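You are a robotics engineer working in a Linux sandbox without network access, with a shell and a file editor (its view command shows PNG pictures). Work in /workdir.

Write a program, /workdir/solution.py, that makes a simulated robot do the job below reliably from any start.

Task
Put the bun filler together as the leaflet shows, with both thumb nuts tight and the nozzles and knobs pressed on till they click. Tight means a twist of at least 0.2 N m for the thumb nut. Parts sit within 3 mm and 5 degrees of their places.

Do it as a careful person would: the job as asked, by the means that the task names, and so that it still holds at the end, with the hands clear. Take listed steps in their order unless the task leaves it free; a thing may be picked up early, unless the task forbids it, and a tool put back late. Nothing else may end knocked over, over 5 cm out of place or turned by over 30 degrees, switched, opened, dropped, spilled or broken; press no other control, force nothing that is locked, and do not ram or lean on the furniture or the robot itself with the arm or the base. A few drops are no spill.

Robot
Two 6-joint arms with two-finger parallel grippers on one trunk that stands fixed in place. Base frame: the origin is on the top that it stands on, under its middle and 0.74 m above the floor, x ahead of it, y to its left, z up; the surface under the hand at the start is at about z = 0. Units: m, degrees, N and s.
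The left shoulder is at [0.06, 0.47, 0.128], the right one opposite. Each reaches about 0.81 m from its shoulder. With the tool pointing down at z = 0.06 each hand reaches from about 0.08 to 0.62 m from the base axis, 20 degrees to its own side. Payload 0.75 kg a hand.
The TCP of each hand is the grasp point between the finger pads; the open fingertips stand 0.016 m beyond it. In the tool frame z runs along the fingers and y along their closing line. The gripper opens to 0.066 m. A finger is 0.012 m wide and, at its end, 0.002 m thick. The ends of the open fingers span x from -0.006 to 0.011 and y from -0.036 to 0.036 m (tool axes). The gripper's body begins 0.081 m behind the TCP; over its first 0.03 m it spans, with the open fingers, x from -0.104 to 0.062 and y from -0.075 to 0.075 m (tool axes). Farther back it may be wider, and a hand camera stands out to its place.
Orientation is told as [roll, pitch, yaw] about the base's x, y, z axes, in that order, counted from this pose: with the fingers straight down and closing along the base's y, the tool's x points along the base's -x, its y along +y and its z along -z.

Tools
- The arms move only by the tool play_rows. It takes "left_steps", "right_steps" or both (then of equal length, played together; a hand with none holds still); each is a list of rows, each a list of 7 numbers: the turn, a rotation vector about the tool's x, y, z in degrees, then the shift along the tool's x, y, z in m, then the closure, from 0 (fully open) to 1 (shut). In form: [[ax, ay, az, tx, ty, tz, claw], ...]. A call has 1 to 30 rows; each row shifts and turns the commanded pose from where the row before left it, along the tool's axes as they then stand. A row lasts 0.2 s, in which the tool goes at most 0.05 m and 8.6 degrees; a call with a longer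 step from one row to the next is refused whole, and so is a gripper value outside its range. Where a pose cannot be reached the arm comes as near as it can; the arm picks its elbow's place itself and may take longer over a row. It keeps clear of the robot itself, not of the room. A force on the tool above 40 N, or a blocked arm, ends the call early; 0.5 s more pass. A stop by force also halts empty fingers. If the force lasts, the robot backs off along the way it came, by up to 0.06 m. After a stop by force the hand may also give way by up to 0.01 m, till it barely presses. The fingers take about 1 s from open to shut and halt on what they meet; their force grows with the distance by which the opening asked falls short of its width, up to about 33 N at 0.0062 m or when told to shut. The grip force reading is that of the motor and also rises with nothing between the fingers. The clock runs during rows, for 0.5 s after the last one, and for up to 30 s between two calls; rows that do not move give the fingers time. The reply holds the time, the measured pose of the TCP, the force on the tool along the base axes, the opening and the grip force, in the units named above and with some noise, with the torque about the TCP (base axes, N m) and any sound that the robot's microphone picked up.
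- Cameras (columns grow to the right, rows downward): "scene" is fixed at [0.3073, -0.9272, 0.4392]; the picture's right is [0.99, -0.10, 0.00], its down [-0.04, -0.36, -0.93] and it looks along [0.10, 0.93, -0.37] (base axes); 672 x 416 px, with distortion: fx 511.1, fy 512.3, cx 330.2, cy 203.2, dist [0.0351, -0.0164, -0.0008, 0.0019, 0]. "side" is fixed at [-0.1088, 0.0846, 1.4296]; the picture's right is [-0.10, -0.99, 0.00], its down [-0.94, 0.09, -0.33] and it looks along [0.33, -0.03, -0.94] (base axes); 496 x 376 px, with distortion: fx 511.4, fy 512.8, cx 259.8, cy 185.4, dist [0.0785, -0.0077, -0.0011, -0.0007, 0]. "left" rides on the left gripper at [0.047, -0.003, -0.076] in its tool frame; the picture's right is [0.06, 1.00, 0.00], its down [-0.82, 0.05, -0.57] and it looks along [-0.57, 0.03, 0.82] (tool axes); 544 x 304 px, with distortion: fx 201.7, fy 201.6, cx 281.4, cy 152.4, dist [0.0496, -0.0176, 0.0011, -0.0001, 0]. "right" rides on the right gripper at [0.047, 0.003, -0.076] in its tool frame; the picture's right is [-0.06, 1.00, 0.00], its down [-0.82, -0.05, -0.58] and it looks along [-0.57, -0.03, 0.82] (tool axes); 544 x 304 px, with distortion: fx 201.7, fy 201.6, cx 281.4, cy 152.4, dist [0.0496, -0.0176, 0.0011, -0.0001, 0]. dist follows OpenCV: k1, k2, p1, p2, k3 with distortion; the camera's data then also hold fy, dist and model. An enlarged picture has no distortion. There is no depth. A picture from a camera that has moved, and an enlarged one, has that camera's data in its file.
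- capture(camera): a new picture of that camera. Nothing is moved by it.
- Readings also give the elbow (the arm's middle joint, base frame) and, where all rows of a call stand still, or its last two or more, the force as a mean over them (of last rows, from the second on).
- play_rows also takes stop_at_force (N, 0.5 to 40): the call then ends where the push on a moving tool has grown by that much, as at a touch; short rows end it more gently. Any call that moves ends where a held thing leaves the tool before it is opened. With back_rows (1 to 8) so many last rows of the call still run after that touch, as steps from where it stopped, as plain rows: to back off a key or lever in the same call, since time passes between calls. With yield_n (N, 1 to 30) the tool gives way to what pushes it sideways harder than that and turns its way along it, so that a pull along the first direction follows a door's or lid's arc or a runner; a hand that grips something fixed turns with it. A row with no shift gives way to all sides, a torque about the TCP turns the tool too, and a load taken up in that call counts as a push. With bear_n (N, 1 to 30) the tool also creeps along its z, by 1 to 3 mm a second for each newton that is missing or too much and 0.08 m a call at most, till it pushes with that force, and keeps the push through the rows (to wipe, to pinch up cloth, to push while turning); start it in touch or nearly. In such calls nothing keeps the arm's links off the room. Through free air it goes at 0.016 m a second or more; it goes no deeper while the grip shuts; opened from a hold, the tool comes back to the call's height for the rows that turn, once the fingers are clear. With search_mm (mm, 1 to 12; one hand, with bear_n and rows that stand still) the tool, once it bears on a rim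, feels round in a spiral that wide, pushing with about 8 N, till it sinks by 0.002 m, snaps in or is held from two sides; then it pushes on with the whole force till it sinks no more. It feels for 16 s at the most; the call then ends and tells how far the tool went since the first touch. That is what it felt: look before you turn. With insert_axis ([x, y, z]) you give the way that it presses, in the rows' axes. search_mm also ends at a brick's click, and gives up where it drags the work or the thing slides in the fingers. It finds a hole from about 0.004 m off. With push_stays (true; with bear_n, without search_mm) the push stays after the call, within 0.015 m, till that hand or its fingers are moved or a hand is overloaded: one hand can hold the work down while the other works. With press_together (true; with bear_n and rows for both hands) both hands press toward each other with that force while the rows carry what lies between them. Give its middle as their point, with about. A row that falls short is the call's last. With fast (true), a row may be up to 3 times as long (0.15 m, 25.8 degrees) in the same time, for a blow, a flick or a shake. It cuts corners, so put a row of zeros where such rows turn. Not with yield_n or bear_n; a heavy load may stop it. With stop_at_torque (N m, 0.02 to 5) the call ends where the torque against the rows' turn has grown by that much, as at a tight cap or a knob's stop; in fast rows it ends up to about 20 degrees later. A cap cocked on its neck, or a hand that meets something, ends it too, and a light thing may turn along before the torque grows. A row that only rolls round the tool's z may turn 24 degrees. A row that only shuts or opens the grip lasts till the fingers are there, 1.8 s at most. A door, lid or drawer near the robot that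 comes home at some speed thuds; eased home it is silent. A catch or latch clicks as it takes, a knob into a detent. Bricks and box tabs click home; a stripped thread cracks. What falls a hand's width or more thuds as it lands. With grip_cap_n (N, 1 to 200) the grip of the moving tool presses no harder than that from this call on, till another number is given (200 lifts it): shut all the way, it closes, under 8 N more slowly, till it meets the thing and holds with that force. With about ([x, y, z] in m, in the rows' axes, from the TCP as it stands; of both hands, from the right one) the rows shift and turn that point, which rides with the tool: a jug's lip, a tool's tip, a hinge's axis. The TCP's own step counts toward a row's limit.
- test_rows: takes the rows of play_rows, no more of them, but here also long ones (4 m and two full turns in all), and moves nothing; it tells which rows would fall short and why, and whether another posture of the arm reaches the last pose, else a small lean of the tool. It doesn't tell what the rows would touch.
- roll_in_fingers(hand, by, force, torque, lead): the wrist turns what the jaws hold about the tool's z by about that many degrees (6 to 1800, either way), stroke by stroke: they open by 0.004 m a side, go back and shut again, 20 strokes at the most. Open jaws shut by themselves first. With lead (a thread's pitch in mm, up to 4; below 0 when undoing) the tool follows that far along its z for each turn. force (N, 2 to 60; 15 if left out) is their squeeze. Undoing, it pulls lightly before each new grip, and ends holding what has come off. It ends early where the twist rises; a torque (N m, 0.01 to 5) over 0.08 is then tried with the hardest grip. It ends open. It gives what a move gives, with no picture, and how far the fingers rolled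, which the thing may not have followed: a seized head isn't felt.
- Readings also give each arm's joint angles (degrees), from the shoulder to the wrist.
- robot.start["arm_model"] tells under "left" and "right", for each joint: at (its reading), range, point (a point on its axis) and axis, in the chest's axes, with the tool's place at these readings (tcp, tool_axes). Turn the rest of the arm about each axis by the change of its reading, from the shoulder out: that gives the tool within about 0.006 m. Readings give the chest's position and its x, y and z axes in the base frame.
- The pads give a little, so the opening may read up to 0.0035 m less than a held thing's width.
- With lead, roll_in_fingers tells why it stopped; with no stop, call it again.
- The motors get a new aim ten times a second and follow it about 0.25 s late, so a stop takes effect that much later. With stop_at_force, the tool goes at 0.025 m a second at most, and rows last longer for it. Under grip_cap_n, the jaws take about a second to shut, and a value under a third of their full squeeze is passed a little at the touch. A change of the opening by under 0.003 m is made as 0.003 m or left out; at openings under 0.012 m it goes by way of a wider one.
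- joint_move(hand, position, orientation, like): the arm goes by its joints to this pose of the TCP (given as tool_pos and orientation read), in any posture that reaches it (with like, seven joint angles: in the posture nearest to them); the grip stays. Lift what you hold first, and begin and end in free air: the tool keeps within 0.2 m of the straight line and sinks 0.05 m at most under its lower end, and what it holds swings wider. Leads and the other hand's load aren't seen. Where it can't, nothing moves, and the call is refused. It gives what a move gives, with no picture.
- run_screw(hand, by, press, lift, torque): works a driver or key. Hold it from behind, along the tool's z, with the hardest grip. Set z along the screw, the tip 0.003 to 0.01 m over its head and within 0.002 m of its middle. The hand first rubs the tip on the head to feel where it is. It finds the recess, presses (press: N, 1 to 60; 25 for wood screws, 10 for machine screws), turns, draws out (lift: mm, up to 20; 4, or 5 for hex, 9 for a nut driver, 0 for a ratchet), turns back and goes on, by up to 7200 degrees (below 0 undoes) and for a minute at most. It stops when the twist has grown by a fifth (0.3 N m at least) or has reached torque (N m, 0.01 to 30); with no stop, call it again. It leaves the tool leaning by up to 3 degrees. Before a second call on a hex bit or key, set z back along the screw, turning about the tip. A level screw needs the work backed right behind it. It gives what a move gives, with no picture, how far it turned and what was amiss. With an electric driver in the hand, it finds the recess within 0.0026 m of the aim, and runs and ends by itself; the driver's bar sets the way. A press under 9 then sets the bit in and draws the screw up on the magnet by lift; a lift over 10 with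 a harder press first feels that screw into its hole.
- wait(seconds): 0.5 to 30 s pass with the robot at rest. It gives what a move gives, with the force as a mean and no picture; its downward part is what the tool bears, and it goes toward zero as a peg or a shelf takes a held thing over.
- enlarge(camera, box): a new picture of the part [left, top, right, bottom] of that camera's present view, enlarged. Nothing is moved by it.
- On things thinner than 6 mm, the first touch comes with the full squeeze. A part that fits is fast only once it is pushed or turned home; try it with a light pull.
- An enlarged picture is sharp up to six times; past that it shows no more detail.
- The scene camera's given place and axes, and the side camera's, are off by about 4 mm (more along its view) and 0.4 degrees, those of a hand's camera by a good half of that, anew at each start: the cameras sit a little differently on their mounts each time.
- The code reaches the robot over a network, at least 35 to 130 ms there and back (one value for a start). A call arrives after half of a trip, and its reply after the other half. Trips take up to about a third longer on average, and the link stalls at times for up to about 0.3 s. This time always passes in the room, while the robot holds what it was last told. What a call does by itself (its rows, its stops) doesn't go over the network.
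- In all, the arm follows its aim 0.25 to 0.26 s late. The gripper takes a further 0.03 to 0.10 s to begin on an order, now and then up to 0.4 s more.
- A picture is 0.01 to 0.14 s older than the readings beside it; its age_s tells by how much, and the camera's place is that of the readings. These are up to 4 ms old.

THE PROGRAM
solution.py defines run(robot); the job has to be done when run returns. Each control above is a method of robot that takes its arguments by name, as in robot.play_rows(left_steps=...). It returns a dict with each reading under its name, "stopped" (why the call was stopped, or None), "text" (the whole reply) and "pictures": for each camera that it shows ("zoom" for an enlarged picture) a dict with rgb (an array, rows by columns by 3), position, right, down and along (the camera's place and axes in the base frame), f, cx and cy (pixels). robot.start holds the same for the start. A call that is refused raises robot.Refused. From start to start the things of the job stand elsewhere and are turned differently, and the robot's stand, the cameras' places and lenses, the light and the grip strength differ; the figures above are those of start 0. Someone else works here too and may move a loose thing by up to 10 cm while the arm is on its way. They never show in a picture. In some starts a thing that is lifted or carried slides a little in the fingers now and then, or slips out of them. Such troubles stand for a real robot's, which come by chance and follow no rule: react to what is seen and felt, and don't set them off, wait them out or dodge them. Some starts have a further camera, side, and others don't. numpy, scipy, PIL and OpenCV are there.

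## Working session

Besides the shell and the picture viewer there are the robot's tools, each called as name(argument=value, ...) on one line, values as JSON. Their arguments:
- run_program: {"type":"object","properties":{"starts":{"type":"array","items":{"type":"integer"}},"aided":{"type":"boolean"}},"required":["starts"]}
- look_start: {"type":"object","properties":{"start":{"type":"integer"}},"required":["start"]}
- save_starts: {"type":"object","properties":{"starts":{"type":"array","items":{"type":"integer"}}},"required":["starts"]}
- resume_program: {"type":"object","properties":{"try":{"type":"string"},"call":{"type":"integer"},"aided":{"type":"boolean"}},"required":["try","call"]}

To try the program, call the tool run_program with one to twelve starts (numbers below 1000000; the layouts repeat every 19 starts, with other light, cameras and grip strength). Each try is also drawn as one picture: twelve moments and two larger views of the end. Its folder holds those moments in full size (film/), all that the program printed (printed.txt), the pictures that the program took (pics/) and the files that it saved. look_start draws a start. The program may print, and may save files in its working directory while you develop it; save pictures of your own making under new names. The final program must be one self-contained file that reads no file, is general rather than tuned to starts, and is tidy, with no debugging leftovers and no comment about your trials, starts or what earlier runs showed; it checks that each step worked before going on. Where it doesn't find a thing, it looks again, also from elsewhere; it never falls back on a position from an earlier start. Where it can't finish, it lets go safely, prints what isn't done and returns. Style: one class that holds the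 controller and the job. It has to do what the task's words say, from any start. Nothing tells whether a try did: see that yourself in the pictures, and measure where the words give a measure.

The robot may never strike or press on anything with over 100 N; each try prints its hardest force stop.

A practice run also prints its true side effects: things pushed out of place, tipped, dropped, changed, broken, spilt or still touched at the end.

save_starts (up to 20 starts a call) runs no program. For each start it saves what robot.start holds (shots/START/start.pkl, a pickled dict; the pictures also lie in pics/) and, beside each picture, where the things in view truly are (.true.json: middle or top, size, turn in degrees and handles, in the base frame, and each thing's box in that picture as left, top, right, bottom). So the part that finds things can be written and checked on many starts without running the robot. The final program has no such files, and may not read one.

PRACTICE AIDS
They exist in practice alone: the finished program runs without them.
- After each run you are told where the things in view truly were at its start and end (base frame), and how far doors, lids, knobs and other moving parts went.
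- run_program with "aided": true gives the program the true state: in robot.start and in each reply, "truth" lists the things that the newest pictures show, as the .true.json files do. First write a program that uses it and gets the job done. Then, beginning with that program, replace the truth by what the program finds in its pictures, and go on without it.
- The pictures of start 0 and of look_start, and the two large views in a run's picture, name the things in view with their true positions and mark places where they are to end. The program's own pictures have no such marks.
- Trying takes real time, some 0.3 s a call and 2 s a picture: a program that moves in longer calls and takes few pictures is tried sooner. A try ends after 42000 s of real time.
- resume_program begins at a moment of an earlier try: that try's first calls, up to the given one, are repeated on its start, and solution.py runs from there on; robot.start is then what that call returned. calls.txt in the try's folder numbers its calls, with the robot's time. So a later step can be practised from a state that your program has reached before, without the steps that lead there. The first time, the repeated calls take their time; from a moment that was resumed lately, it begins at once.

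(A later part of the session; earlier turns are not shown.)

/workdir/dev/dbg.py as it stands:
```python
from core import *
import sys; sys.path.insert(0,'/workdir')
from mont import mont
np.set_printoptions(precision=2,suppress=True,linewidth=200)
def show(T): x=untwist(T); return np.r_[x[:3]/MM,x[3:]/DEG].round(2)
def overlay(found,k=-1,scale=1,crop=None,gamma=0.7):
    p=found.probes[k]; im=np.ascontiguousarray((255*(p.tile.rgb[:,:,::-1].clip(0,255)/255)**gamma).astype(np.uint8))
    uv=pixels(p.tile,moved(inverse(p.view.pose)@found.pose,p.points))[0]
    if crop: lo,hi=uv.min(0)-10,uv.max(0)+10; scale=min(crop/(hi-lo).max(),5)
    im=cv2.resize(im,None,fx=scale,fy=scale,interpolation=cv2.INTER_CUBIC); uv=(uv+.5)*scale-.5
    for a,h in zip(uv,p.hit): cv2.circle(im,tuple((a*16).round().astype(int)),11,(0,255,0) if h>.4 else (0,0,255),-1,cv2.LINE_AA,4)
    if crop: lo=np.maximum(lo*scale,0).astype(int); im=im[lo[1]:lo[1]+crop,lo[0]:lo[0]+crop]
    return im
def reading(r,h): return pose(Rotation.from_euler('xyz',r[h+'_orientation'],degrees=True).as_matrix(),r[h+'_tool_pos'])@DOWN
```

```bash
cd /workdir && cat src/d_motion.py
```

```text
# ---------------------------------------------------------------- the controller and the job

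class BunFillerAssembler:

    def __init__(self, robot):
        self.robot = robot
        self.reply = robot.start
        self.arms = {}
        for hand in HANDS:
            self.arms[hand] = Record(command=self.likely_command(hand), claw=0.0,
                                     mount=inverse(self.read_pose(hand)) @ camera_pose(robot.start["pictures"][hand]),
                                     offset=np.zeros(6), direction=np.zeros(6), droop=np.zeros(6),
                                     drift=np.zeros(2), held=None, hold=None, move=None)
        self.base = self.leaflet = self.area = self.last_seen = self.hand = None
        self.things, self.mishaps = [], []
        self.oriented, self.clicked, self.seat_empty = False, False, True
        self.random = np.random.default_rng(0)

    # ------------------------------------------------------------ readings

    def read_pose(self, hand):
        axes = Rotation.from_euler("xyz", self.reply[hand + "_orientation"], degrees=True).as_matrix()
        return pose(axes, self.reply[hand + "_tool_pos"]) @ DOWN

    def likely_command(self, hand):
        """The commanded pose that leaves the hanging arm where it is."""
        q = joints_for(hand, self.read_pose(hand))
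        return tool_at(hand, q - 0.7 * joint_lag(hand, q, 0))

    def joints(self, hand):
        return joints_for(hand, self.read_pose(hand)) + self.arms[hand].offset

    def tool(self, hand):
        return tool_at(hand, self.joints(hand))

    def opening(self, hand):
        return self.reply[hand + "_gripper_width"]

    def wrist_torque(self, hand):
        return self.tool(hand)[:3, Z] @ self.reply[hand + "_torque"]

    def held_pose(self, hand):
        return self.tool(hand) @ self.arms[hand].hold

    def tip(self, hand):
        """The point of the tool that leads: the foot of what it holds, else the grip."""
        arm = self.arms[hand]
        return (arm.hold if arm.held else GRIP)[:3, 3]

    def miss(self, hand, target):
        """How far the tip is from where that tool pose has it."""
        return (self.tool(hand) - target)[:3] @ np.r_[self.tip(hand), 1]

    # ------------------------------------------------------------ moving

    def play(self, hand, commands, rest=1):
        """Sends the tool through these commanded poses.  True if it went all the way."""
        arm, rows = self.arms[hand], []
        for target in commands:
            step = untwist(inverse(arm.command) @ target)
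            most = (23 if length(step[:5]) < 1e-6 else 8.4) * DEG
            for pieces in range(int(max(length(step[:3]) / 0.048, length(step[3:]) / most)) + 1, 0, -1):
                step = untwist(inverse(arm.command) @ target) / pieces
                turn, way = (step[3:] / DEG).round(2), step[:3].round(4)
                rows.append([*turn, *way, arm.claw])
                arm.command = arm.command @ twist(np.r_[way, turn * DEG])
        rows = np.array(rows + [[0] * 6 + [arm.claw]] * rest, float).tolist()
        for first in range(0, len(rows), 30):
            self.reply = self.robot.play_rows(**{hand + "_steps": rows[first:first + 30]})
            for sound in re.findall("snap|click|pop", str(self.reply.get("heard"))):
                self.clicked = sound != "pop"
            if self.reply["stopped"] or "out of reach" in self.reply["text"]:
                arm.command = self.read_pose(hand) if self.reply["stopped"] else self.likely_command(hand)
                arm.direction, arm.drift = np.zeros(6), np.zeros(2)
                if arm.held:
                    self.check_hold(hand)
                return False
        return True

    def follow(self, hand, postures, push=0, rest=1):
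        """Goes through true joint angles, leading each joint by what friction holds back.

        With a push (N), the joints are also led by what they give when the tool bears down so hard,
        and the tool is led outward, as it would else slide toward the shoulder when the part yields.
        """
        arm, before, commands = self.arms[hand], self.joints(hand), []
        for q, force in zip(postures, np.broadcast_to(push, len(postures))):
            arm.direction = np.clip(arm.direction + (q - before) / (0.1 * DEG), -1, 1)
            give = joint_give(hand, q, self.tip(hand))
            if force:
                arm.direction = np.where(np.abs(give) > 0.03 * DEG, np.sign(give), arm.direction)
            command = q - arm.offset - arm.droop - joint_lag(hand, q, arm.direction) + force * give
            command = tool_at(hand, np.clip(command, JOINT_LOW - 3 * DEG, JOINT_HIGH + 3 * DEG))
            outward = 0.2 * MM * force * unit((command[:3, 3] - SHOULDER[hand])[:2])
            commands.append(shift(*outward - arm.drift, 0) @ command)
            before = q
        return self.play(hand, commands, rest)

    def drive(self, hand, path, speed=1.0, free=True):
        """Follows a path of joint angles smoothly; in free air it learns from where it ends."""
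        arm = self.arms[hand]
        path = np.vstack([self.joints(hand), path])
        tools = tool_at(hand, path)
        steps = untwist(inverse(tools[:-1]) @ tools[1:])
        cost = np.maximum(length(steps[:, :3]) / 0.04, length(steps[:, 3:]) / (7.5 * DEG)) / speed
        clock = np.r_[0, np.cumsum(cost + 1e-9)]
        count = int(clock[-1] + 1.2 * min(np.sqrt(clock[-1]), 2) + 0.8) or 1
        pace = np.minimum(np.minimum(np.arange(count) + 1, (count - np.arange(count)) * 0.6), 2)
        times = np.cumsum(pace) / pace.sum() * clock[-1]
        arm.drift = arm.drift * np.exp(-length(steps[:, :3]).sum() / 0.3)
        arrived = self.follow(hand, np.transpose([np.interp(times, clock, joint) for joint in path.T]))
        if free and self.reply["stopped"]:
            raise RuntimeError(f"the {hand} arm has met something on its way")
        if free and arrived:
            self.learn(hand, tools[-1])
        return arrived

    def learn(self, hand, target):
        """Corrects the arm's aim by how it has missed that pose."""
        arm, miss = self.arms[hand], self.miss(hand, target).clip(-6 * MM, 6 * MM)
        lever = max(length((target[:3, 3] - SHOULDER[hand])[:2]), 0.35)
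        turn = untwist(self.tool(hand) @ inverse(target))[3:].clip(-2 * DEG, 2 * DEG) * (0.15, 0.15, 0.4)
        arm.drift = np.clip(arm.drift + 0.6 * miss[:2], -10 * MM, 10 * MM)
        arm.droop[1] = np.clip(arm.droop[1] - 0.6 * miss[Z] / lever, -1.2 * DEG, 1.2 * DEG)
        arm.command = pose(Rotation.from_rotvec(turn).as_matrix() @ arm.command[:3, :3], arm.command[:3, 3])

    @staticmethod
    def line(hand, start, end):
        """Joint angles along the straight way between two tool poses."""
        step = untwist(inverse(start) @ end)
        count = int(max(length(step[:3]) / 0.008, length(step[3:]) / (4 * DEG))) + 1
        return joints_for(hand, start @ twist(np.outer(np.arange(1, count + 1) / count, step)))

    def glide(self, hand, target, speed=0.4, free=True):
        self.drive(hand, self.line(hand, self.tool(hand), target), speed, free)

    def settle(self, hand, target, within, tries=5):
        """Glides to a pose and trims it until the tip is within so many mm, across and up."""
        for attempt in range(tries):
            self.glide(hand, target)
            miss = self.miss(hand, target) / MM
            if length(miss[:2]) < within[0] and abs(miss[Z]) < within[1]:
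                return True
            if attempt and length(miss) > 10:
                raise RuntimeError(f"the {hand} hand does not get to its place")
        return False

    def roll(self, hand, angle):
        """Turns the last joint alone, so that the others, held by friction, keep their place."""
        if not self.play(hand, [self.arms[hand].command @ spin(Z, angle)], 0):
            raise RuntimeError(f"the {hand} hand cannot turn freely")

    def set_opening(self, hand, opening, rest=1):
        self.arms[hand].claw = float(np.clip(1 - opening / FULL_OPENING, 0, 1))
        return self.play(hand, [], rest)

    # ------------------------------------------------------------ keeping clear

    def pose_of(self, thing):
        return self.base @ thing.pose if thing.state == "seated" else thing.pose

    def bodies(self, without=()):
        """Everything known to stand on the table, as (shapes, pose)."""
        found = [(thing.kind.shapes, self.pose_of(thing)) for thing in self.things
                 if thing.state != "held" and not any(thing is other for other in without)]
        found += [(STANDS, np.eye(4))]
        found += [(BASE, self.base)] if self.base is not None else []
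        return found + ([(LEAFLET_ROOM, self.leaflet)] if self.leaflet is not None else [])

    def gaps(self, cloud, without=(), far=0.04):
        """How far each point is from all that stands on the table, up to far."""
        gap = np.full(cloud.shape[:-1], far)
        flat = cloud.reshape(-1, 3)
        low, high = flat.min(0, initial=np.inf) - far, flat.max(0, initial=-np.inf) + far
        for shapes, T in self.bodies(without):
            for shape in shapes:
                corners = moved(T, shape.box)
                if (corners.min(0) < high).all() and (corners.max(0) > low).all():
                    near = ((cloud > corners.min(0) - far) & (cloud < corners.max(0) + far)).all(-1)
                    gap[near] = np.minimum(gap[near], shape.distance(moved(inverse(T), cloud[near])))
        return gap

    def outside(self, points):
        """How far points lie outside the area where the job's things were found; other things may stand there."""
        if self.area is None:
            return np.zeros(points.shape[:-1])
        return (points[..., :2] @ self.area.equations[:, :2].T + self.area.equations[:, 2]).max(-1)

    def clearance(self, hand, q, points, without=()):
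        """For each posture, the least gap between the room and the forearm or the tool's points."""
        elbow, wrist, tool = arm_frames(hand, q)
        share = np.linspace(0, 0.6, 5)[:, None]
        forearm = wrist[:, None, :3, 3] * (1 - share) + elbow[:, None, :3, 3] * share
        cloud = moved(tool, points)
        return np.min([self.gaps(cloud, without).min(1), cloud[:, points[:, Z] < -0.04, Z].min(1),
                       np.maximum(ELBOW_ROOM - self.outside(cloud), cloud[..., Z] - CLUTTER_HEIGHT).min(1),
                       self.gaps(forearm, without, 0.08).min(1) - 0.04], 0)

    def misgiving(self, hand, q):
        """For each posture, a cost for being like one in which the present task has gone wrong."""
        return sum((5 * np.exp(-(joint_travel(q - other) / 0.07) ** 2) for side, other in self.mishaps if side == hand),
                   np.zeros(q.shape[:-1]))

    def carried_points(self, hand):
        arm = self.arms[hand]
        points = hand_points(self.opening(hand))
        return np.vstack([points, moved(arm.hold, arm.held.kind.skin[::3])]) if arm.held else points

    def raised(self, hand, T, height):
        """Postures that take the tool straight up to height, drawn in where the arm is too short."""
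        up = shift(0, 0, np.linspace(0, max(height - T[Z, 3], 0), 8)[1:]) @ T
        wrist = up[:, :3, 3] - up[:, :3, Z] * HAND_LENGTH - SHOULDER[hand]
        reach = max(length(T[:3, 3] - T[:3, Z] * HAND_LENGTH - SHOULDER[hand]), 0.58)
        excess = length(wrist[:, :2]) - np.sqrt(np.maximum(reach ** 2 - wrist[:, Z] ** 2, 0))
        up[:, :2, 3] -= unit(wrist[:, :2]) * np.maximum(excess, 0)[:, None]
        return np.clip(joints_for(hand, up), JOINT_LOW - 4 * DEG, JOINT_HIGH + 4 * DEG)

    def above(self, hand, T, height):
        return tool_at(hand, self.raised(hand, T, T[Z, 3] + height)[-1])

    def travel(self, hand, goal):
        """Takes the tool to a pose, with the other arm out of the way."""
        self.hand, other = hand, HANDS[hand == "left"]
        if length(self.tool(other)[:2, 3] - self.home(other)[:2, 3]) > 0.05:
            self.move_clear(other, self.home(other))
        self.move_clear(hand, goal)

    def move_clear(self, hand, goal):
        for _ in range(3):
            if self.drive(hand, self.clear_way(hand, goal), 0.8 if self.arms[hand].held else 1.0):
                return
        self.mishaps.append((hand, joints_for(hand, goal)))
        raise RuntimeError(f"the {hand} arm falls short of its goal")

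    def clear_way(self, hand, goal):
        """Postures along the shortest of several ways to a pose that is clear."""
        start, points = self.tool(hand), self.carried_points(hand)
        first, last = self.joints(hand), joints_for(hand, goal)
        ways = [[first, last]]
        for via in ([], [joints_for(hand, self.home(hand))]):
            for height in (0.14, 0.2, 0.26, 0.32)[2 * len(via):]:
                ways.append([first, *self.raised(hand, start, height), *via,
                             *self.raised(hand, goal, height)[::-1], last])
        best = None
        for way in map(np.array, ways):
            run = np.r_[0, np.cumsum(joint_travel(np.diff(way, axis=0)) + 1e-9)]
            at = np.linspace(0, run[-1], int(run[-1] / 0.012) + 2)
            path = np.transpose([np.interp(at, run, joint) for joint in way.T])
            gap = self.clearance(hand, path, points)
            low = moved(tool_at(hand, path), points)[..., Z].min(1)
            short = 0
            for have, want in ((gap, 0.025), (low, 0.04)):
                need = np.minimum(0.6 * have[0] + 0.12 * at, 0.6 * have[-1] + 0.12 * at[::-1]).clip(max=want)
                short = max(short, (need - have)[1:].max())
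            if best is None or short < best[0] - MM:
                best = short, path
            if short <= 0:
                break
        return best[1][1:]

    @staticmethod
    def home(hand):
        side = np.sign(SHOULDER[hand][Y])
        return shift(0.29, 0.38 * side, 0.27) @ spin(Z, -20 * DEG * side) @ DOWN
```

```bash
cd /workdir && cat src/g_planning.py; cat tx; grep -n "^29[3-9]\|^ *29[3-9]" runs/052_start192/calls.txt | cut -c1-600
```

```text
    # ------------------------------------------------------------ choosing grasps
    #
    # A site is a pose of the part, with the heights that it is lifted through there.  A hold is a
    # hand and the angle between that hand and the part's axis; it stays the same during a move.

    @staticmethod
    def site(kind, place, heights=(0, 0.025), care=1.0, askew=False):
        turns = spin(Z, np.arange(0, 360, 15 if kind.turned else 180) * DEG)
        skews = np.arange(len(SKEWS) if askew else 1)
        tools = (place @ turns @ kind.skews[skews, None]).reshape(-1, 1, 4, 4) @ kind.holds
        tilt, slant = np.arctan2(-tools[..., Z, X], -tools[..., Z, Z]) / DEG, np.abs(tools[..., Z, Y])
        usable = (tilt > -43) & (tilt < 53) & (slant < (0.3 if askew else 0.1))
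        awkward = np.maximum(2 * np.abs(SKEWS[skews]).repeat(len(turns))[:, None], 15 * slant * askew)[usable]
        ways = lift(np.array(heights))
        costs = np.full((2, *usable.shape), np.inf)
        for cost, hand in zip(costs, HANDS):
            q = joints_for(hand, ways[:, None] @ tools[usable])
            strain = care * (stretch(q).max(0) + (np.where(tilt[usable] < 0, 1.5, 1) * (tilt[usable] - 3) / 22) ** 2)
            strain += np.maximum(8 - joint_room(q).min(0) / DEG, 0) ** 2 / 25 + (np.abs(q[..., 5]).max(0) / 2.4) ** 4
            strain += crowding(hand, tools[usable])
            cost[usable] = np.where(joint_room(q).min(0) > 1 * DEG, 1 + strain + awkward, np.inf)
        foot = moved(place, kind.skin)[:, Z].min()
        return Record(place=place, tools=tools, ways=ways, costs=costs, checked={}, table=foot if foot < 0.01 else 0)

    def best_grasp(self, thing, site, hold):
        """The cost and the tool pose of the best way to have that hold at that site."""
        side, lean = divmod(hold, len(thing.kind.holds))
        costs, hand = site.costs[side, :, lean], HANDS[side]
        points = hand_points(min(thing.kind.width + 0.012, FULL_OPENING))
        best = np.inf, None
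        for turn in np.argsort(costs):
            if costs[turn] >= best[0]:
                break
            tools = site.ways @ site.tools[turn, lean]
            q = joints_for(hand, tools)
            gap = self.clearance(hand, q, points, [thing]).min()
            if gap > -3 * MM and moved(tools[0], points)[:, Z].min() > site.table + 0.8 * MM:
                cost = costs[turn] + (max(0.014 - gap, 0) / 0.007) ** 2 + (max(0.004 - gap, 0) / 0.0012) ** 2
                cost += self.misgiving(hand, q).max()
                best = min(best, (cost, site.tools[turn, lean]), key=lambda option: option[0])
        return best

    def easiest_move(self, thing, site, leans=None):
        """The best way to get the fingers round a part at a site, with any of these leans."""
        count, least = len(thing.kind.holds), site.costs.min(1).ravel()
        best = Record(cost=np.inf)
        for hold in np.argsort(least):
            if least[hold] < best.cost and (leans is None or hold % count in leans):
                cost, take = self.best_grasp(thing, site, hold)
                if cost < best.cost:
                    best = Record(thing=thing, cost=cost, hand=HANDS[hold // count], hold=hold, take=take)
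        return best

    def rolling_grasp(self, nut, seat):
        """The hand and the tool pose in which a mere roll of the wrist turns a nut best, and its swing each way."""
        tilts = grid((-18, -18), (19, 19), 3) * DEG
        tools = seat @ lift(nut.kind.grip) @ twist(np.c_[0 * tilts, tilts]) @ DOWN @ lift(-GRIP[Z, 3])
        options = []
        for hand in HANDS:
            q, above = joints_for(hand, lift(np.array([[0], [0.04]])) @ tools) * (1, 1, 1, 1, 1, 0)
            strain = 2 * stretch(q) + (length(tilts) / (11 * DEG)) ** 2
            options += [(strain[i], hand, q[i]) for i in np.flatnonzero(joint_room([q, above]).min(0) > 1 * DEG)]
        rolls, points, best = np.arange(-160, 161, 4) * DEG, hand_points(NUT_OPENING), (np.inf, None, None, None)
        for strain, hand, q in sorted(options, key=lambda option: option[0]):
            if strain + 1 > best[0]:
                break
            postures = q + np.outer(rolls, np.eye(6)[5])
            level, gap = np.abs(tool_at(hand, postures)[:, Z, Y]) < np.sin(8 * DEG), np.zeros(len(rolls))
            gap[level] = self.clearance(hand, postures[level], points, [nut])
            room = distance_transform_edt(np.r_[False, gap > 2 * MM, False])[1:-1].clip(max=16) - 1
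            middle = np.argmax(room - 0.1 * np.abs(rolls))
            swing = 4 * DEG * room[middle]
            if room[middle] > 1:
                narrow = max(1 - gap[np.abs(rolls - rolls[middle]) <= swing].min() / 0.007, 0)
                cost = strain + 15 / room[middle] + narrow + self.misgiving(hand, postures[middle])
                best = min(best, (cost, hand, tool_at(hand, postures[middle]), swing), key=lambda option: option[0])
        if best[1] is None:
            raise RuntimeError("there is no room to turn the thumb nut")
        return best[1:]

    def free_places(self, thing, stance, count=14):
        """Poses, well spread over the table, where the thing could be put down with room around it."""
        kind = thing.kind
        turns = np.arange(0, 360 if kind.turned else 180, 30) if stance[Z, Z] ** 2 < 0.9 or not kind.turned else [0]
        spots = grid((0.13, -0.4), (0.5, 0.41), 0.025)
        spots = spots[self.outside(spots) < -0.01]
        places = pose(place=spots)[:, None] @ spin(Z, np.array(turns) * DEG) @ stance
        outline = kind.skin[::len(kind.skin) // 40]
        room = self.gaps(moved(places, outline), [thing], 0.06).min(-1)
        merit = np.minimum(room.max(1), 0.05) - 0.1 * length(spots - (0.26, 0, 0))
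        found = []
        for _ in range(count):
            best = merit.argmax()
            found += list(places[best, room[best] > max(0.016, min(room[best].max() - 0.01, 0.035))])
            merit[length(spots - spots[best]) < 0.07] = -np.inf
        return found

    def seat_site(self, step):
        heights = np.linspace(0, step.over + 0.022, 4)
        return self.site(step.kind, self.base @ step.seat, heights, 2 if step.finish == "click" else 1.5)

    def resting_site(self, thing, askew=False):
        return self.site(thing.kind, thing.pose, (0, 0.025, 0.05), askew=askew)

    def plan(self, thing, step):
        """The first move on the cheapest way to the seat, straight or by way of the table."""
        kind = thing.kind
        sites = [self.resting_site(thing), self.seat_site(step)]
        best = self.cheapest_way(thing, sites)
        if best is None or best.cost > 6.5:
            sites[0] = self.resting_site(thing, askew=True)
            nearness = kind.stances[:, Z, Z] - thing.pose[Z, Z]
            sites += [self.site(kind, place) for stance in kind.stances[nearness > -0.1]
                      for place in self.free_places(thing, stance)]
            best = self.cheapest_way(thing, sites)
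        return best

    def cheapest_way(self, thing, sites):
        count = len(sites)
        costs = np.array([site.costs.min(1).ravel() for site in sites])
        while True:
            for number, site in enumerate(sites):
                for hold, (cost, _) in site.checked.items():
                    costs[number, hold] = cost
            graph = np.zeros((count + costs.shape[1],) * 2)
            graph[:count, count:] = np.where(np.isfinite(costs), costs, 0)
            total, after = dijkstra(graph, directed=False, indices=1, return_predecessors=True)
            if not np.isfinite(total[0]):
                return None
            way = [0]
            while way[-1] != 1:
                way.append(after[way[-1]])
            links = [(sites[min(pair)], max(pair) - count) for pair in zip(way, way[1:])]
            if all(hold in site.checked for site, hold in links):
                (source, hold), (target, _) = links[:2]
                return Record(thing=thing, cost=total[0], hand=HANDS[hold // len(thing.kind.holds)], hold=hold,
                              take=source.checked[hold][1], put=target.checked[hold][1],
                              place=None if target is sites[1] else target.place)
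            for site, hold in links:
                if hold not in site.checked:
                    site.checked[hold] = self.best_grasp(thing, site, hold)
#!/bin/bash
# tx RUN START FROM TO HAND : compact readings
d=$(ls -d /workdir/runs/$1_start$2 | head -1)
awk -v a=$3 -v b=$4 -v h=$5 '/^--- /{n=$2; p=(n>=a&&n<=b); if(p){s=$0; sub(/play_rows /,"",s); gsub(/['"'"'{}]|_steps/,"",s); printf "\n%s",s}; next} p&&$0~"^"h"_(tool_pos|force|torque|gripper_width|gripper_force|joint angles)"{s=$0; sub(/^[a-z]*_/,"",s); sub(/^[a-z_ ]*: /,"",s); gsub(/ /,"",s); printf " %s",s} p&&/^stopped|^heard|out of reach/{printf " !%s",substr($0,1,70)} END{print ""}' $d/texts.txt
293:293 472.5 s play_rows
294:294 473.9 s play_rows
295:295 473.9 s enlarge
296:296 479.4 s play_rows
297:297 479.4 s enlarge
298:298 479.5 s enlarge
299:299 481.1 s play_rows
```

```bash
cd /workdir && awk '/^--- /{n=$2; p=(n>=294&&n<=296)} p' runs/052_start192/texts.txt | cut -c1-900; cat dev/harness.py | head -120
```

```text
--- 294 play_rows {'left_steps': 4}
time_s: 473.9
left_tool_pos: [0.4857, -0.0115, 0.0947]
left_orientation: [-0.8, -27.7, -47.3]
left_force: [-1.1, 1.4, -4.3]
left_torque: [-0.13, -0.14, -0.02]
left_gripper_width: 0.0107
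left_gripper_force: 23.9
left_joint angles: [48.4, 44.1, 0.0, 51.8, 0.4, 56.4, 0.7]
left_elbow: [0.2269, 0.282, 0.302]
right_tool_pos: [0.2796, -0.392, 0.2683]
right_orientation: [-1.5, 1.4, 15.7]
right_force: [2.8, 1.9, 0.7]
right_torque: [-0.01, -0.03, -0.04]
right_gripper_width: 0.0658
right_gripper_force: 0.0
right_joint angles: [20.8, -22.3, 0.0, 104.7, -1.4, 99.2, 4.8]
right_elbow: [0.0049, -0.4908, 0.428]
left joints allow a turn about the tool's z of: [170.0, -170.0]
chest position: [-0.0001, 0.0, 0.128]
chest axes: [[1.0, 0.0, 0.0], [0.0, 1.0, 0.0], [0.0, 0.0, 1.0]]
--- 296 play_rows {'left_steps': 23}
time_s: 479.4
left_tool_pos: [0.4724, 0.0031, 0.0675]
left_orientation: [-1.2, -9.9, -52.6]
left_force: [-7.8, 9.4, 15.4]
left_torque: [0.31, 0.27, -0.06]
left_gripper_width: 0.0107
left_gripper_force: 23.9
left_joint angles: [47.9, 62.0, 0.0, 18.8, 2.0, 89.5, -4.6]
left_elbow: [0.2558, 0.253, 0.2162]
right_tool_pos: [0.2794, -0.3922, 0.2684]
right_orientation: [-1.5, 1.4, 15.7]
right_force: [1.6, 0.2, 0.4]
right_torque: [-0.01, -0.02, -0.03]
right_gripper_width: 0.0658
right_gripper_force: 0.0
right_joint angles: [20.7, -22.4, 0.0, 104.7, -1.4, 99.2, 4.8]
right_elbow: [0.0049, -0.4908, 0.428]
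left joints allow a turn about the tool's z of: [170.0, -180.0]
chest position: [-0.0001, 0.0, 0.128]
chest axes: [[1.0, 0.0, 0.0002], [0.0, 1.0, 0.0], [-0.0002, 0.0, 1.0]]
"""Practice harness: logging, overlays, checkpoints."""
import sys,os,pickle,time,copy,traceback
import core
from dbg import *
class Tap:
    def __init__(s,robot): s._r=robot; s.n=0; s.start=robot.start; s.Refused=robot.Refused; s.t=robot.start.get('time_s',0); s.f=open('log.txt','a',buffering=1); s.texts=open('texts.txt','a',buffering=1); s.truth=robot.start.get('truth')
    def __getattr__(s,k):
        fn=getattr(s._r,k)
        def call(**a):
            r=fn(**a); s.n+=1; s.t=r.get('time_s',s.t); s.truth=r.get('truth') or s.truth
            if k!='enlarge':
                s.texts.write(f'--- {s.n} {k} {({x:(y if not x.endswith("steps") else len(y)) for x,y in a.items()})}\n{r["text"]}\n')
                if r['stopped']: s.log('STOP',r['stopped'][:110])
                x=[l for l in r['text'].split('\n') if l and not l.startswith(('left','right','chest','time','stop'))]
                if x: s.log('TEXT',x,[k for k in r if 'sound' in k or 'heard' in k])
            return r
        return call
    def log(s,*a): s.f.write(f'[{s.n} {s.t:.0f}s] '+' '.join(f'{x:.2f}' if isinstance(x,float) else str(x) for x in a)+'\n')
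class P(pickle.Pickler):
    def persistent_id(s,o):
        if isinstance(o,Record) and getattr(o,'name',None) in KINDS and KINDS[o.name] is o: return o.name
class U(pickle.Unpickler):
    def persistent_load(s,n): return KINDS[n]
def dump(o,f): P(open(f,'wb')).dump(o)
def load(f): return U(open(f,'rb')).load()
def checkpoint(job,name):
    st={k:v for k,v in vars(job).items() if k not in(('robot',) if name=='search' else ('robot','views')) and not callable(v)}
    dump(dict(st=st,n=job.robot.n,pics=job.robot.start['pictures'],t=job.robot.t),f'ck_{name}.pkl'); job.robot.log('checkpoint',name)
def restore(cls,tap,path,back=0):
    d=load(path); job=cls.__new__(cls); vars(job).update(oriented=True,seat_empty=True,mishaps=[]); vars(job).update(d['st']); job.robot=tap; job.reply=d['st'].get('reply',tap.start); tap.start=dict(tap.start,pictures=d['pics']); tap.n=d['n']-back; return job
def snap(job,name,im):
    os.makedirs('dbg',exist_ok=True); cv2.imwrite(f'dbg/{job.robot.n:04d}_{name}.jpg',im,[cv2.IMWRITE_JPEG_QUALITY,88])
def slim(view):
    return Record(camera=view.camera,pose=view.pose,fingers=[T for _,T in view.bodies],pics=[t.pic for t in view.tiles])
def fat(v):
    return Record(camera=v.camera,pose=v.pose,bodies=[([FINGER],T) for T in v.fingers],tiles=[_tile_of(dict(p,rgb=cv2.imread(p['rgb'])[:,:,::-1]) if isinstance(p['rgb'],str) else p) for p in v.pics])
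_tile=core.tile_of
def _tile_of(p,w=None):
    w=p['white'] if w is None else w; t=_tile(p,w); t.pic=dict(p,white=w); return t
core.tile_of=_tile_of
import functools,inspect
class Traced(BunFillerAssembler):
    """Logs what the job does."""
    snaps=True
    def log(s,*a): s.robot.log(*a)
    def trace(s):
        s.__dict__.setdefault('moves',[]); s.__dict__.setdefault('views',[]); f0=core.__dict__.setdefault('_fit0',core.fit); s0=core.__dict__.setdefault('_seek0',core.seek); depth=[0]
        def note(f,guess,tag,view,shapes,a,k):
            fr=sys._getframe(2); who=fr.f_code.co_name
            if who=='examine': who=fr.f_back.f_code.co_name
            if who not in SNAP: return
            s.log('    ',who,tag,f'q{f.quality:.2f} e{f.extent:.0f}',show(inverse(guess)@f.pose).round(1))
            if s.snaps and f.probes: snap(s,who+'_'+tag,overlay(f))
        def fit(view,shapes,guess,*a,**k):
            f=f0(view,shapes,guess,*a,**k)
            if not depth[0]: note(f,guess,'fit',view,shapes,a,k)
            return f
        def seek(view,shapes,guess,*a,**k):
            depth[0]+=1
            try: f=s0(view,shapes,guess,*a,**k)
            finally: depth[0]-=1
            note(f,guess,'seek',view,shapes,a,k); return f
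        core.fit,core.seek=fit,seek
        def pr(*a):
            s.log('PRINT',*a); print(*a)
        core.print=pr
    def drive(s,hand,path,speed=1.0,free=True,**o):
        a=s.arms[hand]; r=dict(h=hand,q0=s.joints(hand),goal=np.array(path[-1]),d0=a.direction.copy(),drift=a.drift.copy(),droop=a.droop[1],free=free,t0=s.robot.t,tip=s.tip(hand),held=a.held.kind.name if a.held else None,off=a.offset.copy())
        ok=super().drive(hand,path,speed,free,**o)
        r.update(q=s.joints(hand),d=a.direction.copy(),cmd=a.command.copy(),t=s.robot.t,ok=ok); s.moves.append(r); return ok
    def where(s,hand,seat): return (show(inverse(seat)@s.held_pose(hand))[:3].round(1) if s.arms[hand].held else None),'F',s.reply[hand+'_force']
    def settle(s,hand,target,*a,**k):
        n=s.robot.n; ok=super().settle(hand,target,*a,**k); s.log('   settle',ok,s.robot.n-n,((s.tool(hand)-target)[:3]@np.r_[s.tip(hand),1]/MM).round(1)); return ok
    def sink(s,hand,seat,*a,**k):
        s._seat=seat; ok=super().sink(hand,seat,*a,**k); s.log('  SINK',ok,*s.where(hand,seat)); return ok
    def stir(s,hand,*a,**k):
        s.log('   stir from',*s.where(hand,s._seat)); return super().stir(hand,*a,**k)
    def bear(s,hand,target,force):
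        super().bear(hand,target,force); s.log('   bear',force,((s.tool(hand)-target)[:3]@np.r_[s.tip(hand),1]/MM).round(1),*s.where(hand,s._seat),s.opening(hand)/MM)
    def press(s,hand,target,force):
        s._pt=target; s._pl=[]
        try: super().press(hand,target,force)
        finally: s._pt=None
        s.log('  PRESS',force,s.clicked,' '.join(s._pl))
    def follow(s,hand,postures,push=0,**o):
        ok=super().follow(hand,postures,push,**o)
        if getattr(s,'_pt',None) is not None: s._pl.append('%.0f:%.1f,%.1f,%.1f/%.0f'%(push,*(s.miss(hand,s._pt)/MM),s.reply[hand+'_force'][2]))
        return ok
    def insert(s,hand,step):
        if step.finish!='set': checkpoint(s,'pre%d'%[x is step for x in STEPS].index(True))
        return super().insert(hand,step)
    def plan(s,thing,step):
        t=time.process_time(); m=super().plan(thing,step); tl=lambda T:int(round(np.arctan2(-T[2,0],-T[2,2])/DEG))
        s.log('PLAN',thing.kind.name,(thing.pose[:3,3]/MM).round(),None if m is None else f'{m.hand} {tl(m.take)}/{tl(m.put)} cost {m.cost:.1f} to {"seat" if m.place is None else (m.place[:3,3]/MM).round()}',f'{time.process_time()-t:.0f}s'); return m
    def measure_hold(s,hand,view=None):
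        super().measure_hold(hand,view); a=s.arms[hand]
        s.log('   hold',(a.hold@lift(a.held.kind.grip))[:3,3].round(4)/MM,'axis',(np.arcsin(a.hold[:2,2])/DEG).round(1),'w',s.opening(hand)/MM)
    def spot(s,view):
        s.views.append(dict(view=slim(view),known=list(s.things),close=[],base=s.base,leaflet=s.leaflet)); t=time.process_time(); n=len(s.things); super().spot(view)
        s.log('SPOT',view.camera,(view.pose[:3,3]/MM).round(),f'{time.process_time()-t:.0f}s',len(s.views[-1]['close']),'looks',[x.kind.name for x in s.things[n:]])
        snap(s,'wide',view.tiles[0].pic['rgb'][:,:,::-1])
    def identify(s,camera,rivals):
        s._ex=[]; rivals=list(rivals); n=len(s.things); ex=s.examine
        def examine(view,kind,T,*a):
            f=ex(view,kind,T,*a); s._ex.append((view,kind,T,f)); return f
        s.examine=examine
        try: super().identify(camera,rivals)
        finally: del s.examine
        ok=len(s.things)>n
        s.views[-1]['close'].append(dict(view=slim(s._ex[0][0]),rivals=rivals,ok=ok,res=[(k.name,T,f.quality,f.extent,f.pose) for v,k,T,f in s._ex]))
        v,k,T,f=max(s._ex,key=lambda e:e[3].quality); s._ex=None
        if f.probes:
            im=overlay(f); cv2.putText(im,f'{ok} {k.name} {T[2,2]:.1f} q{f.quality:.2f} s{max(g.score for g in rivals):.2f}',(5,25),0,.8,(0,255,255),2); snap(s,'id',im)
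    def placement(s,hand,thing,step):
        e=super().placement(hand,thing,step); s.log('PLACED',thing.kind.name,show(e).round(1),'clicked',s.clicked,s.truth(s.base@step.seat@lift(thing.kind.height/2))); return e
    def truth(s,T):
        try:
            tr=s.robot.truth
            if not tr: return ''
            if isinstance(tr,dict): tr=tr['things']
```

```bash
cd /workdir && cat src/a_geometry.py
```

```text
"""Puts the bun filler together with two arms and their hand cameras.

Every part is a geometric model whose outline is fitted to the edges in a picture.  The filler's
base is the calibration target for the arms, and each part is lined up with its seat by measuring
both of them in the same picture.  Lengths are in metres unless a table says millimetres.
"""
import re
from types import SimpleNamespace as Record

import cv2
import numpy as np
from scipy.ndimage import distance_transform_edt
from scipy.sparse.csgraph import dijkstra
from scipy.spatial import ConvexHull
from scipy.spatial.transform import Rotation

MM = 0.001
DEG = np.pi / 180
X, Y, Z = range(3)
HANDS = ("left", "right")


# ---------------------------------------------------------------- poses (4 x 4, may be stacked)

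def pose(axes=np.eye(3), place=(0, 0, 0)):
    axes, place = np.asarray(axes, float), np.asarray(place, float)
    T = np.zeros(np.broadcast_shapes(axes.shape[:-2], place.shape[:-1]) + (4, 4))
    T[..., :3, :3], T[..., :3, 3], T[..., 3, 3] = axes, place, 1
    return T


def shift(x, y, z):
    return pose(place=np.stack(np.broadcast_arrays(x, y, z), -1))


def spin(axis, angle):
    i, j = (axis + 1) % 3, (axis + 2) % 3
    T = np.tile(np.eye(4), np.shape(angle) + (1, 1))
    T[..., i, i] = T[..., j, j] = np.cos(angle)
    T[..., j, i], T[..., i, j] = np.sin(angle), -np.sin(angle)
    return T


def inverse(T):
    axes = np.swapaxes(T[..., :3, :3], -1, -2)
    return pose(axes, -(axes @ T[..., :3, 3:])[..., 0])


def moved(T, points):
    return points @ np.swapaxes(T[..., :3, :3], -1, -2) + T[..., None, :3, 3]


def twist(x):
    """The pose of a shift and a rotation vector."""
    x = np.asarray(x, float)
    return pose(Rotation.from_rotvec(x[..., 3:]).as_matrix(), x[..., :3])


def untwist(T):
    return np.concatenate([T[..., :3, 3], Rotation.from_matrix(T[..., :3, :3]).as_rotvec()], -1)


def adjoint(T):
    """Carries a small twist from the frame T into the frame that T is given in."""
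    axes = T[:3, :3]
    return np.block([[axes, np.cross(T[:3, 3], axes.T).T], [np.zeros((3, 3)), axes]])


def doubt(millimetres, degrees, frame=np.eye(4)):
    """Covariance of a pose that is uncertain by so much along and about the axes of frame."""
    root = adjoint(frame) * np.r_[np.ones(3) * millimetres * MM, np.ones(3) * degrees * DEG]
    return root @ root.T


def length(v):
    return np.linalg.norm(v, axis=-1)


def unit(v):
    return v / np.maximum(length(v), 1e-12)[..., None]


def heading(T):
    return np.arctan2(T[Y, X], T[X, X])


def lift(height):
    return shift(0, 0, height)


def on_table(T):
    return shift(*T[:2, 3], 0) @ spin(Z, heading(T))


def grid(low, high, step):
    """Points on the table between two corners."""
    x, y = np.meshgrid(*(np.arange(a, b, step) for a, b in zip(low, high)))
    return np.c_[x.ravel(), y.ravel(), 0 * x.ravel()]


# ---------------------------------------------------------------- the arms

SHOULDER = {"left": np.array([0.06, 0.47, 0.128]), "right": np.array([0.06, -0.47, 0.128])}
UPPER_ARM, FOREARM, HAND_LENGTH, ELBOW_BEND = 0.30585, 0.3, 0.1997, 11.227 * DEG
JOINT_LOW = np.array([-150, -95, 22, -110, 12, -168]) * DEG
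JOINT_HIGH = np.array([150, 66, 168, 110, 121, 168]) * DEG
JOINT_STIFFNESS = np.array([130, 265, 227, 50, 45, 15])
DOWN = spin(Y, np.pi)


def arm_frames(hand, q):
    """The elbow, the wrist and the tool at these joint angles."""
    q = np.moveaxis(np.asarray(q), -1, 0)
    elbow = (pose(place=SHOULDER[hand]) @ spin(Z, q[0]) @ spin(Y, q[1] + ELBOW_BEND)
             @ shift(0, 0, UPPER_ARM) @ spin(Y, q[2] - ELBOW_BEND))
    wrist = elbow @ shift(0, 0, FOREARM) @ spin(Z, q[3]) @ spin(Y, q[4])
    return elbow, wrist, wrist @ spin(Z, q[5]) @ shift(0, 0, HAND_LENGTH)


def tool_at(hand, q):
    return arm_frames(hand, q)[2]


def joints_for(hand, T):
    """Joint angles for a tool pose; out of reach, those of the stretched arm."""
    w = T[..., :3, 3] - T[..., :3, Z] * HAND_LENGTH - SHOULDER[hand]
    waist = np.arctan2(w[..., Y], w[..., X])
    cosine = ((w * w).sum(-1) - UPPER_ARM ** 2 - FOREARM ** 2) / (2 * UPPER_ARM * FOREARM)
    bend = np.arccos(np.clip(cosine, -1, 1))
    lean = (np.arctan2(length(w[..., :2]), w[..., Z])
            - np.arctan2(FOREARM * np.sin(bend), UPPER_ARM + FOREARM * np.cos(bend)))
    M = spin(Y, -lean - bend) @ spin(Z, -waist) @ T
    return np.stack([waist, lean - ELBOW_BEND, bend + ELBOW_BEND,
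                     np.arctan2(M[..., Y, Z], M[..., X, Z]), np.arccos(np.clip(M[..., Z, Z], -1, 1)),
                     np.arctan2(M[..., Z, Y], -M[..., Z, X])], -1)


def joint_room(q):
    """How far the tightest joint is from the end of its usable range."""
    return np.minimum(q - JOINT_LOW, JOINT_HIGH - q).min(-1)


def joint_travel(change):
    """About how far, in metres, a change of the joint angles moves the arm."""
    return (np.abs(change) * (0.6, 0.6, 0.4, 0.2, 0.2, 0.1)).max(-1)


def stretch(q):
    """A cost for a nearly straight elbow, with which the tool is hard to place."""
    return (np.maximum(62 - q[..., 2] / DEG, 0) / 18) ** 2


def crowding(hand, T):
    """A cost for a low hand so near its own shoulder that the robot may refuse to take it there."""
    spine = moved(T, np.array([(0, 0, -0.05), (0, 0, -0.14)])) - SHOULDER[hand]
    return (np.maximum(0.178 - length(spine[..., :2]).min(-1), 0) / 0.008) ** 2


def joint_lag(hand, q, direction):
    """How far gravity and friction leave each joint from its command after it moved that way."""
    wrist = arm_frames(hand, q)[1]
    reach = length(wrist[..., :2, 3] - SHOULDER[hand][:2])[..., None]
    sag = np.array([0, 0, 0.15, 0, 0, 0]) + reach * np.array([0, 2.1, 0, 0, 0, 0])
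    friction = np.array([0.09, 0.3, 0.36, 0.15, 0.22, 0.13]) + reach * np.array([0, 1.65, 0, 0, 0, 0])
    return (sag - friction * direction) * DEG


def joint_give(hand, q, point):
    """How far each joint's command has to run ahead for the tool's point to push down with 1 N."""
    heights = tool_at(hand, q + 1e-4 * np.eye(7, 6))[:, Z] @ np.r_[point, 1]
    return (heights[6] - heights[:6]) / 1e-4 / JOINT_STIFFNESS


# ---------------------------------------------------------------- shapes
#
# A shape has edges(eye) -> points, tangents, normals and weights of the edges that show from the
# eye; hides(eye, points); distance(points); and skin, points spread over its surface.

def solid(skin, **methods):
    box = np.stack(np.meshgrid(*np.c_[skin.min(0), skin.max(0)]), -1).reshape(-1, 3)
    return Record(skin=skin, box=box, **methods)


def lathe(profile, at=(0, 0, 0), step=1.5):
    """A body of revolution; profile is (radius, height) in mm, up its outside and back down."""
    at, rz, step = np.array(at) * MM, np.array(profile, float) * MM, step * MM
    run = np.diff(rz, axis=0)
    size = length(run)
    normal = np.c_[run[:, 1], -run[:, 0]] / size[:, None]
    closed = np.allclose(rz[0], rz[-1])
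    radius, low, high = rz[:, 0].max(), rz[:, 1].min(), rz[:, 1].max()

    def circle(r, z, count):
        angle = (np.arange(count) + 0.37) * 2 * np.pi / count
        return np.c_[r * np.cos(angle), r * np.sin(angle), np.full(count, z)]

    rims = []
    for i, (r, z) in enumerate(rz[:-1] if closed else rz):
        a, b = (i - 1) % len(run) if closed else max(i - 1, 0), min(i, len(run) - 1)
        if r > 0:
            count = int(np.clip(2 * np.pi * r / step, 16, 90))
            sharp = min(size[a], size[b]) > 1.6 * MM and (a == b or normal[a] @ normal[b] < 0.9)
            convex = a != b and normal[a, 0] * normal[b, 1] > normal[a, 1] * normal[b, 0]
            rims.append((circle(r, z, count), np.cross((0, 0, 1), circle(1, 0, count)),
                         circle(*normal[a], count), circle(*normal[b], count),
                         np.full(count, 0.6 * sharp), np.full(count, 1.0 * convex)))
    rim, tangent, before, after, crease, ridge = map(np.concatenate, zip(*rims))
    walls = np.flatnonzero((normal[:, 0] > 0.2) & (size > 2 * MM))
    side = np.concatenate([np.linspace(0, 1, n, endpoint=False) + 0.5 / n + i
                           for i in walls for n in [int(np.clip(size[i] / step, 2, 30))]])
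    side_normal = normal[side.astype(int)]
    side = rz[side.astype(int)] + run[side.astype(int)] * (side % 1)[:, None]
    drums = np.array([(rz[i:i + 2, 0].max(), rz[i:i + 2, 1].mean(), run[i, 1] / 2)
                      for i in np.flatnonzero(run[:, 1] > 1.1 * MM)])

    def edges(eye):
        eye = eye - at
        one, other = ((eye - rim) * before).sum(1) > 0, ((eye - rim) * after).sum(1) > 0
        found = [(rim, tangent, unit(before + after), np.where(one & other, crease, ridge * (one | other)))]
        (r, z), (nr, nz) = side.T, side_normal.T
        cosine = (r - nz * (eye[Z] - z) / nr) / (length(eye[:2]) + 1e-9)
        for sign in (1, -1):
            angle = np.arctan2(eye[Y], eye[X]) + sign * np.arccos(np.clip(cosine, -1, 1))
            c, s = np.cos(angle), np.sin(angle)
            found.append((np.c_[r * c, r * s, z], np.c_[-nz * c, -nz * s, nr],
                          np.c_[nr * c, nr * s, nz], 1.0 * (np.abs(cosine) < 1)))
        points, *rest = map(np.concatenate, zip(*found))
        return points + at, *rest

    def hides(eye, points):
        rays, eye = points - eye, eye - at
        middle = np.array([0, 0, (low + high) / 2]) - eye
        nearest = rays * np.clip(rays @ middle / (rays * rays).sum(1), 0, 1)[:, None]
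        hidden = length(nearest - middle) < np.hypot(radius, (high - low) / 2) + MM
        rays = rays[hidden]
        (r0, z0), dr, dz = rz[:-1].T, run[:, 0], np.where(run[:, 1] == 0, 1e-6, run[:, 1])
        m0, m1 = r0 * dz + dr * (eye[Z] - z0), dr * rays[:, 2:]
        a = dz ** 2 * (rays[:, :2] ** 2).sum(1)[:, None] - m1 * m1 + 1e-30
        b = dz ** 2 * (rays[:, :2] @ eye[:2])[:, None] - m0 * m1
        square = b * b - a * (dz ** 2 * (eye[:2] @ eye[:2]) - m0 * m0)
        t = (np.sqrt(np.maximum(square, 0)) * np.array([-1, 1])[:, None, None] - b) / a
        u = (eye[Z] + t * rays[:, 2:] - z0) / dz
        hidden[hidden] = ((square >= 0) & (t > 0) & (t < 1) & (u >= 0) & (u <= 1)).any((0, 2))
        return hidden

    def distance(points):
        out = length(points[..., :2] - at[:2])[..., None] - drums[:, 0]
        up = np.abs(points[..., 2:] - at[Z] - drums[:, 1]) - drums[:, 2]
        outside = np.hypot(np.maximum(out, 0), np.maximum(up, 0))
        return (outside + np.minimum(np.maximum(out, up), 0)).min(-1)

    pitch = 3 * step
    skin = [circle(r, z, max(int(2 * np.pi * r / pitch), 6)) for i in range(len(run))
            for n in [int(size[i] / pitch) + 1] for r, z in rz[i] + run[i] * (np.arange(n)[:, None] + 0.5) / n]
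    return solid(np.vstack(skin) + at, edges=edges, hides=hides, distance=distance)


def slab(size, at=(0, 0, 0), holes=(), step=2.5, rounding=0):
    """A box standing on at, with upright holes (x, radius) along its middle; all in mm."""
    half, holes, rounding = np.array(size) * MM / 2, np.array(holes).reshape(-1, 2) * MM, rounding * MM
    middle, axes = np.array(at) * MM + (0, 0, half[Z]), np.eye(3)
    lines = []
    for i, j, k in ((X, Y, Z), (Y, Z, X), (Z, X, Y)):
        count = int(np.clip(size[i] / step, 2, 90))
        along = axes[i] * half[i] * (2 * np.arange(count)[:, None] + 1 - count) / count
        for a in (axes[j], -axes[j]):
            for b in (axes[k], -axes[k]):
                lines.append(np.broadcast_arrays(along + (a + b) * half, axes[i], a, b))
    for x, r in holes:
        angle = np.linspace(0, 2 * np.pi, int(np.clip(4 * r / MM, 16, 60)), endpoint=False)
        out = np.c_[np.cos(angle), np.sin(angle), 0 * angle]
        for b in (axes[Z], -axes[Z]):
            lines.append(np.broadcast_arrays(r * out + b * half + (x, 0, 0), np.cross(b, out), -out, b))
    rim, tangent, before, after = map(np.concatenate, zip(*lines))
    rim = rim + middle

    def edges(eye):
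        one, other = ((eye - rim) * before).sum(1), ((eye - rim) * after).sum(1)
        both = (one > 0) & (other > 0)
        grazing = np.abs(other)[:, None] * before + np.abs(one)[:, None] * after
        normal = unit(np.where(both[:, None], before + after, grazing))
        weight = np.where(both, 0.12 if rounding else 0.4, (one > 0) | (other > 0))
        return rim + rounding * (normal - before - after), tangent, normal, weight

    def hides(eye, points):
        rays, eye, core = points - eye + 1e-12, eye - middle, half - rounding / 3
        a, b = (-core - eye) / rays, (core - eye) / rays
        enter, leave = np.minimum(a, b).max(1), np.minimum(np.maximum(a, b).min(1), 1)
        hidden = (enter < leave) & (leave > 0)
        for x, r in holes:
            hidden &= np.any([length(eye[:2] + t[:, None] * rays[:, :2] - (x, 0)) > r for t in (enter, leave)], 0)
        return hidden

    def distance(points):
        out = np.abs(points - middle) - half
        return length(np.maximum(out, 0)) + np.minimum(out.max(-1), 0)

    grid = [np.linspace(-h, h, int(h / step / MM / 1.5) + 2) for h in half]
    skin = np.stack(np.meshgrid(*grid), -1).reshape(-1, 3)
    keep = np.isclose(np.abs(skin), half).any(1)
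    for x, r in holes:
        keep &= length(skin[:, :2] - (x, 0)) > r
    return solid(skin[keep] + middle, edges=edges, hides=hides, distance=distance)


def hull(corners, margin=1.0):
    """A convex body (mm) that only hides things and takes up room."""
    corners = np.array(corners, float) * MM
    body = ConvexHull(corners)
    planes = np.unique(body.equations.round(6), axis=0)
    normal, offset = planes[:, :3], planes[:, 3]

    def hides(eye, points):
        slope, gap = (points - eye) @ normal.T + 1e-12, margin * MM - offset - normal @ eye
        enter = np.where(slope < 0, gap / slope, 0).max(1)
        return enter < np.where(slope > 0, gap / slope, 1).min(1).clip(max=1)

    def distance(points):
        return (points @ normal.T + offset).max(-1)

    weights = np.array([(i, j, 12 - i - j) for i in range(13) for j in range(13 - i)]) / 12
    cloud = np.vstack([corners[body.vertices], (weights @ corners[body.simplices]).reshape(-1, 3)])
    skin = []
    while len(cloud):
        skin.append(cloud[0])
        cloud = cloud[length(cloud - cloud[0]) > 3 * MM + 0.14 * length(cloud[0])]
    return solid(np.array(skin), hides=hides, distance=distance)


def placed(shape, T):
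    """A shape as one of several that are fitted to a picture together."""
    back, axes = inverse(T), T[:3, :3].T

    def edges(eye):
        points, tangents, normals, weights = shape.edges(moved(back, eye[None])[0])
        return moved(T, points), tangents @ axes, normals @ axes, weights

    def hides(eye, points):
        return shape.hides(moved(back, eye[None])[0], moved(back, points))

    return Record(edges=edges, hides=hides)


def wires(*lines):
    """Straight edges (mm) that always show."""
    ends = np.array(lines) * MM
    run = ends[:, 1] - ends[:, 0]
    points = (ends[:, 0] + run * np.linspace(0.1, 0.9, 14)[:, None, None]).reshape(-1, 3)
    found = points, np.tile(unit(run), (14, 1)), 0 * points, np.ones(len(points))
    return Record(edges=lambda eye: found, hides=lambda eye, points: np.zeros(len(points), bool))
```

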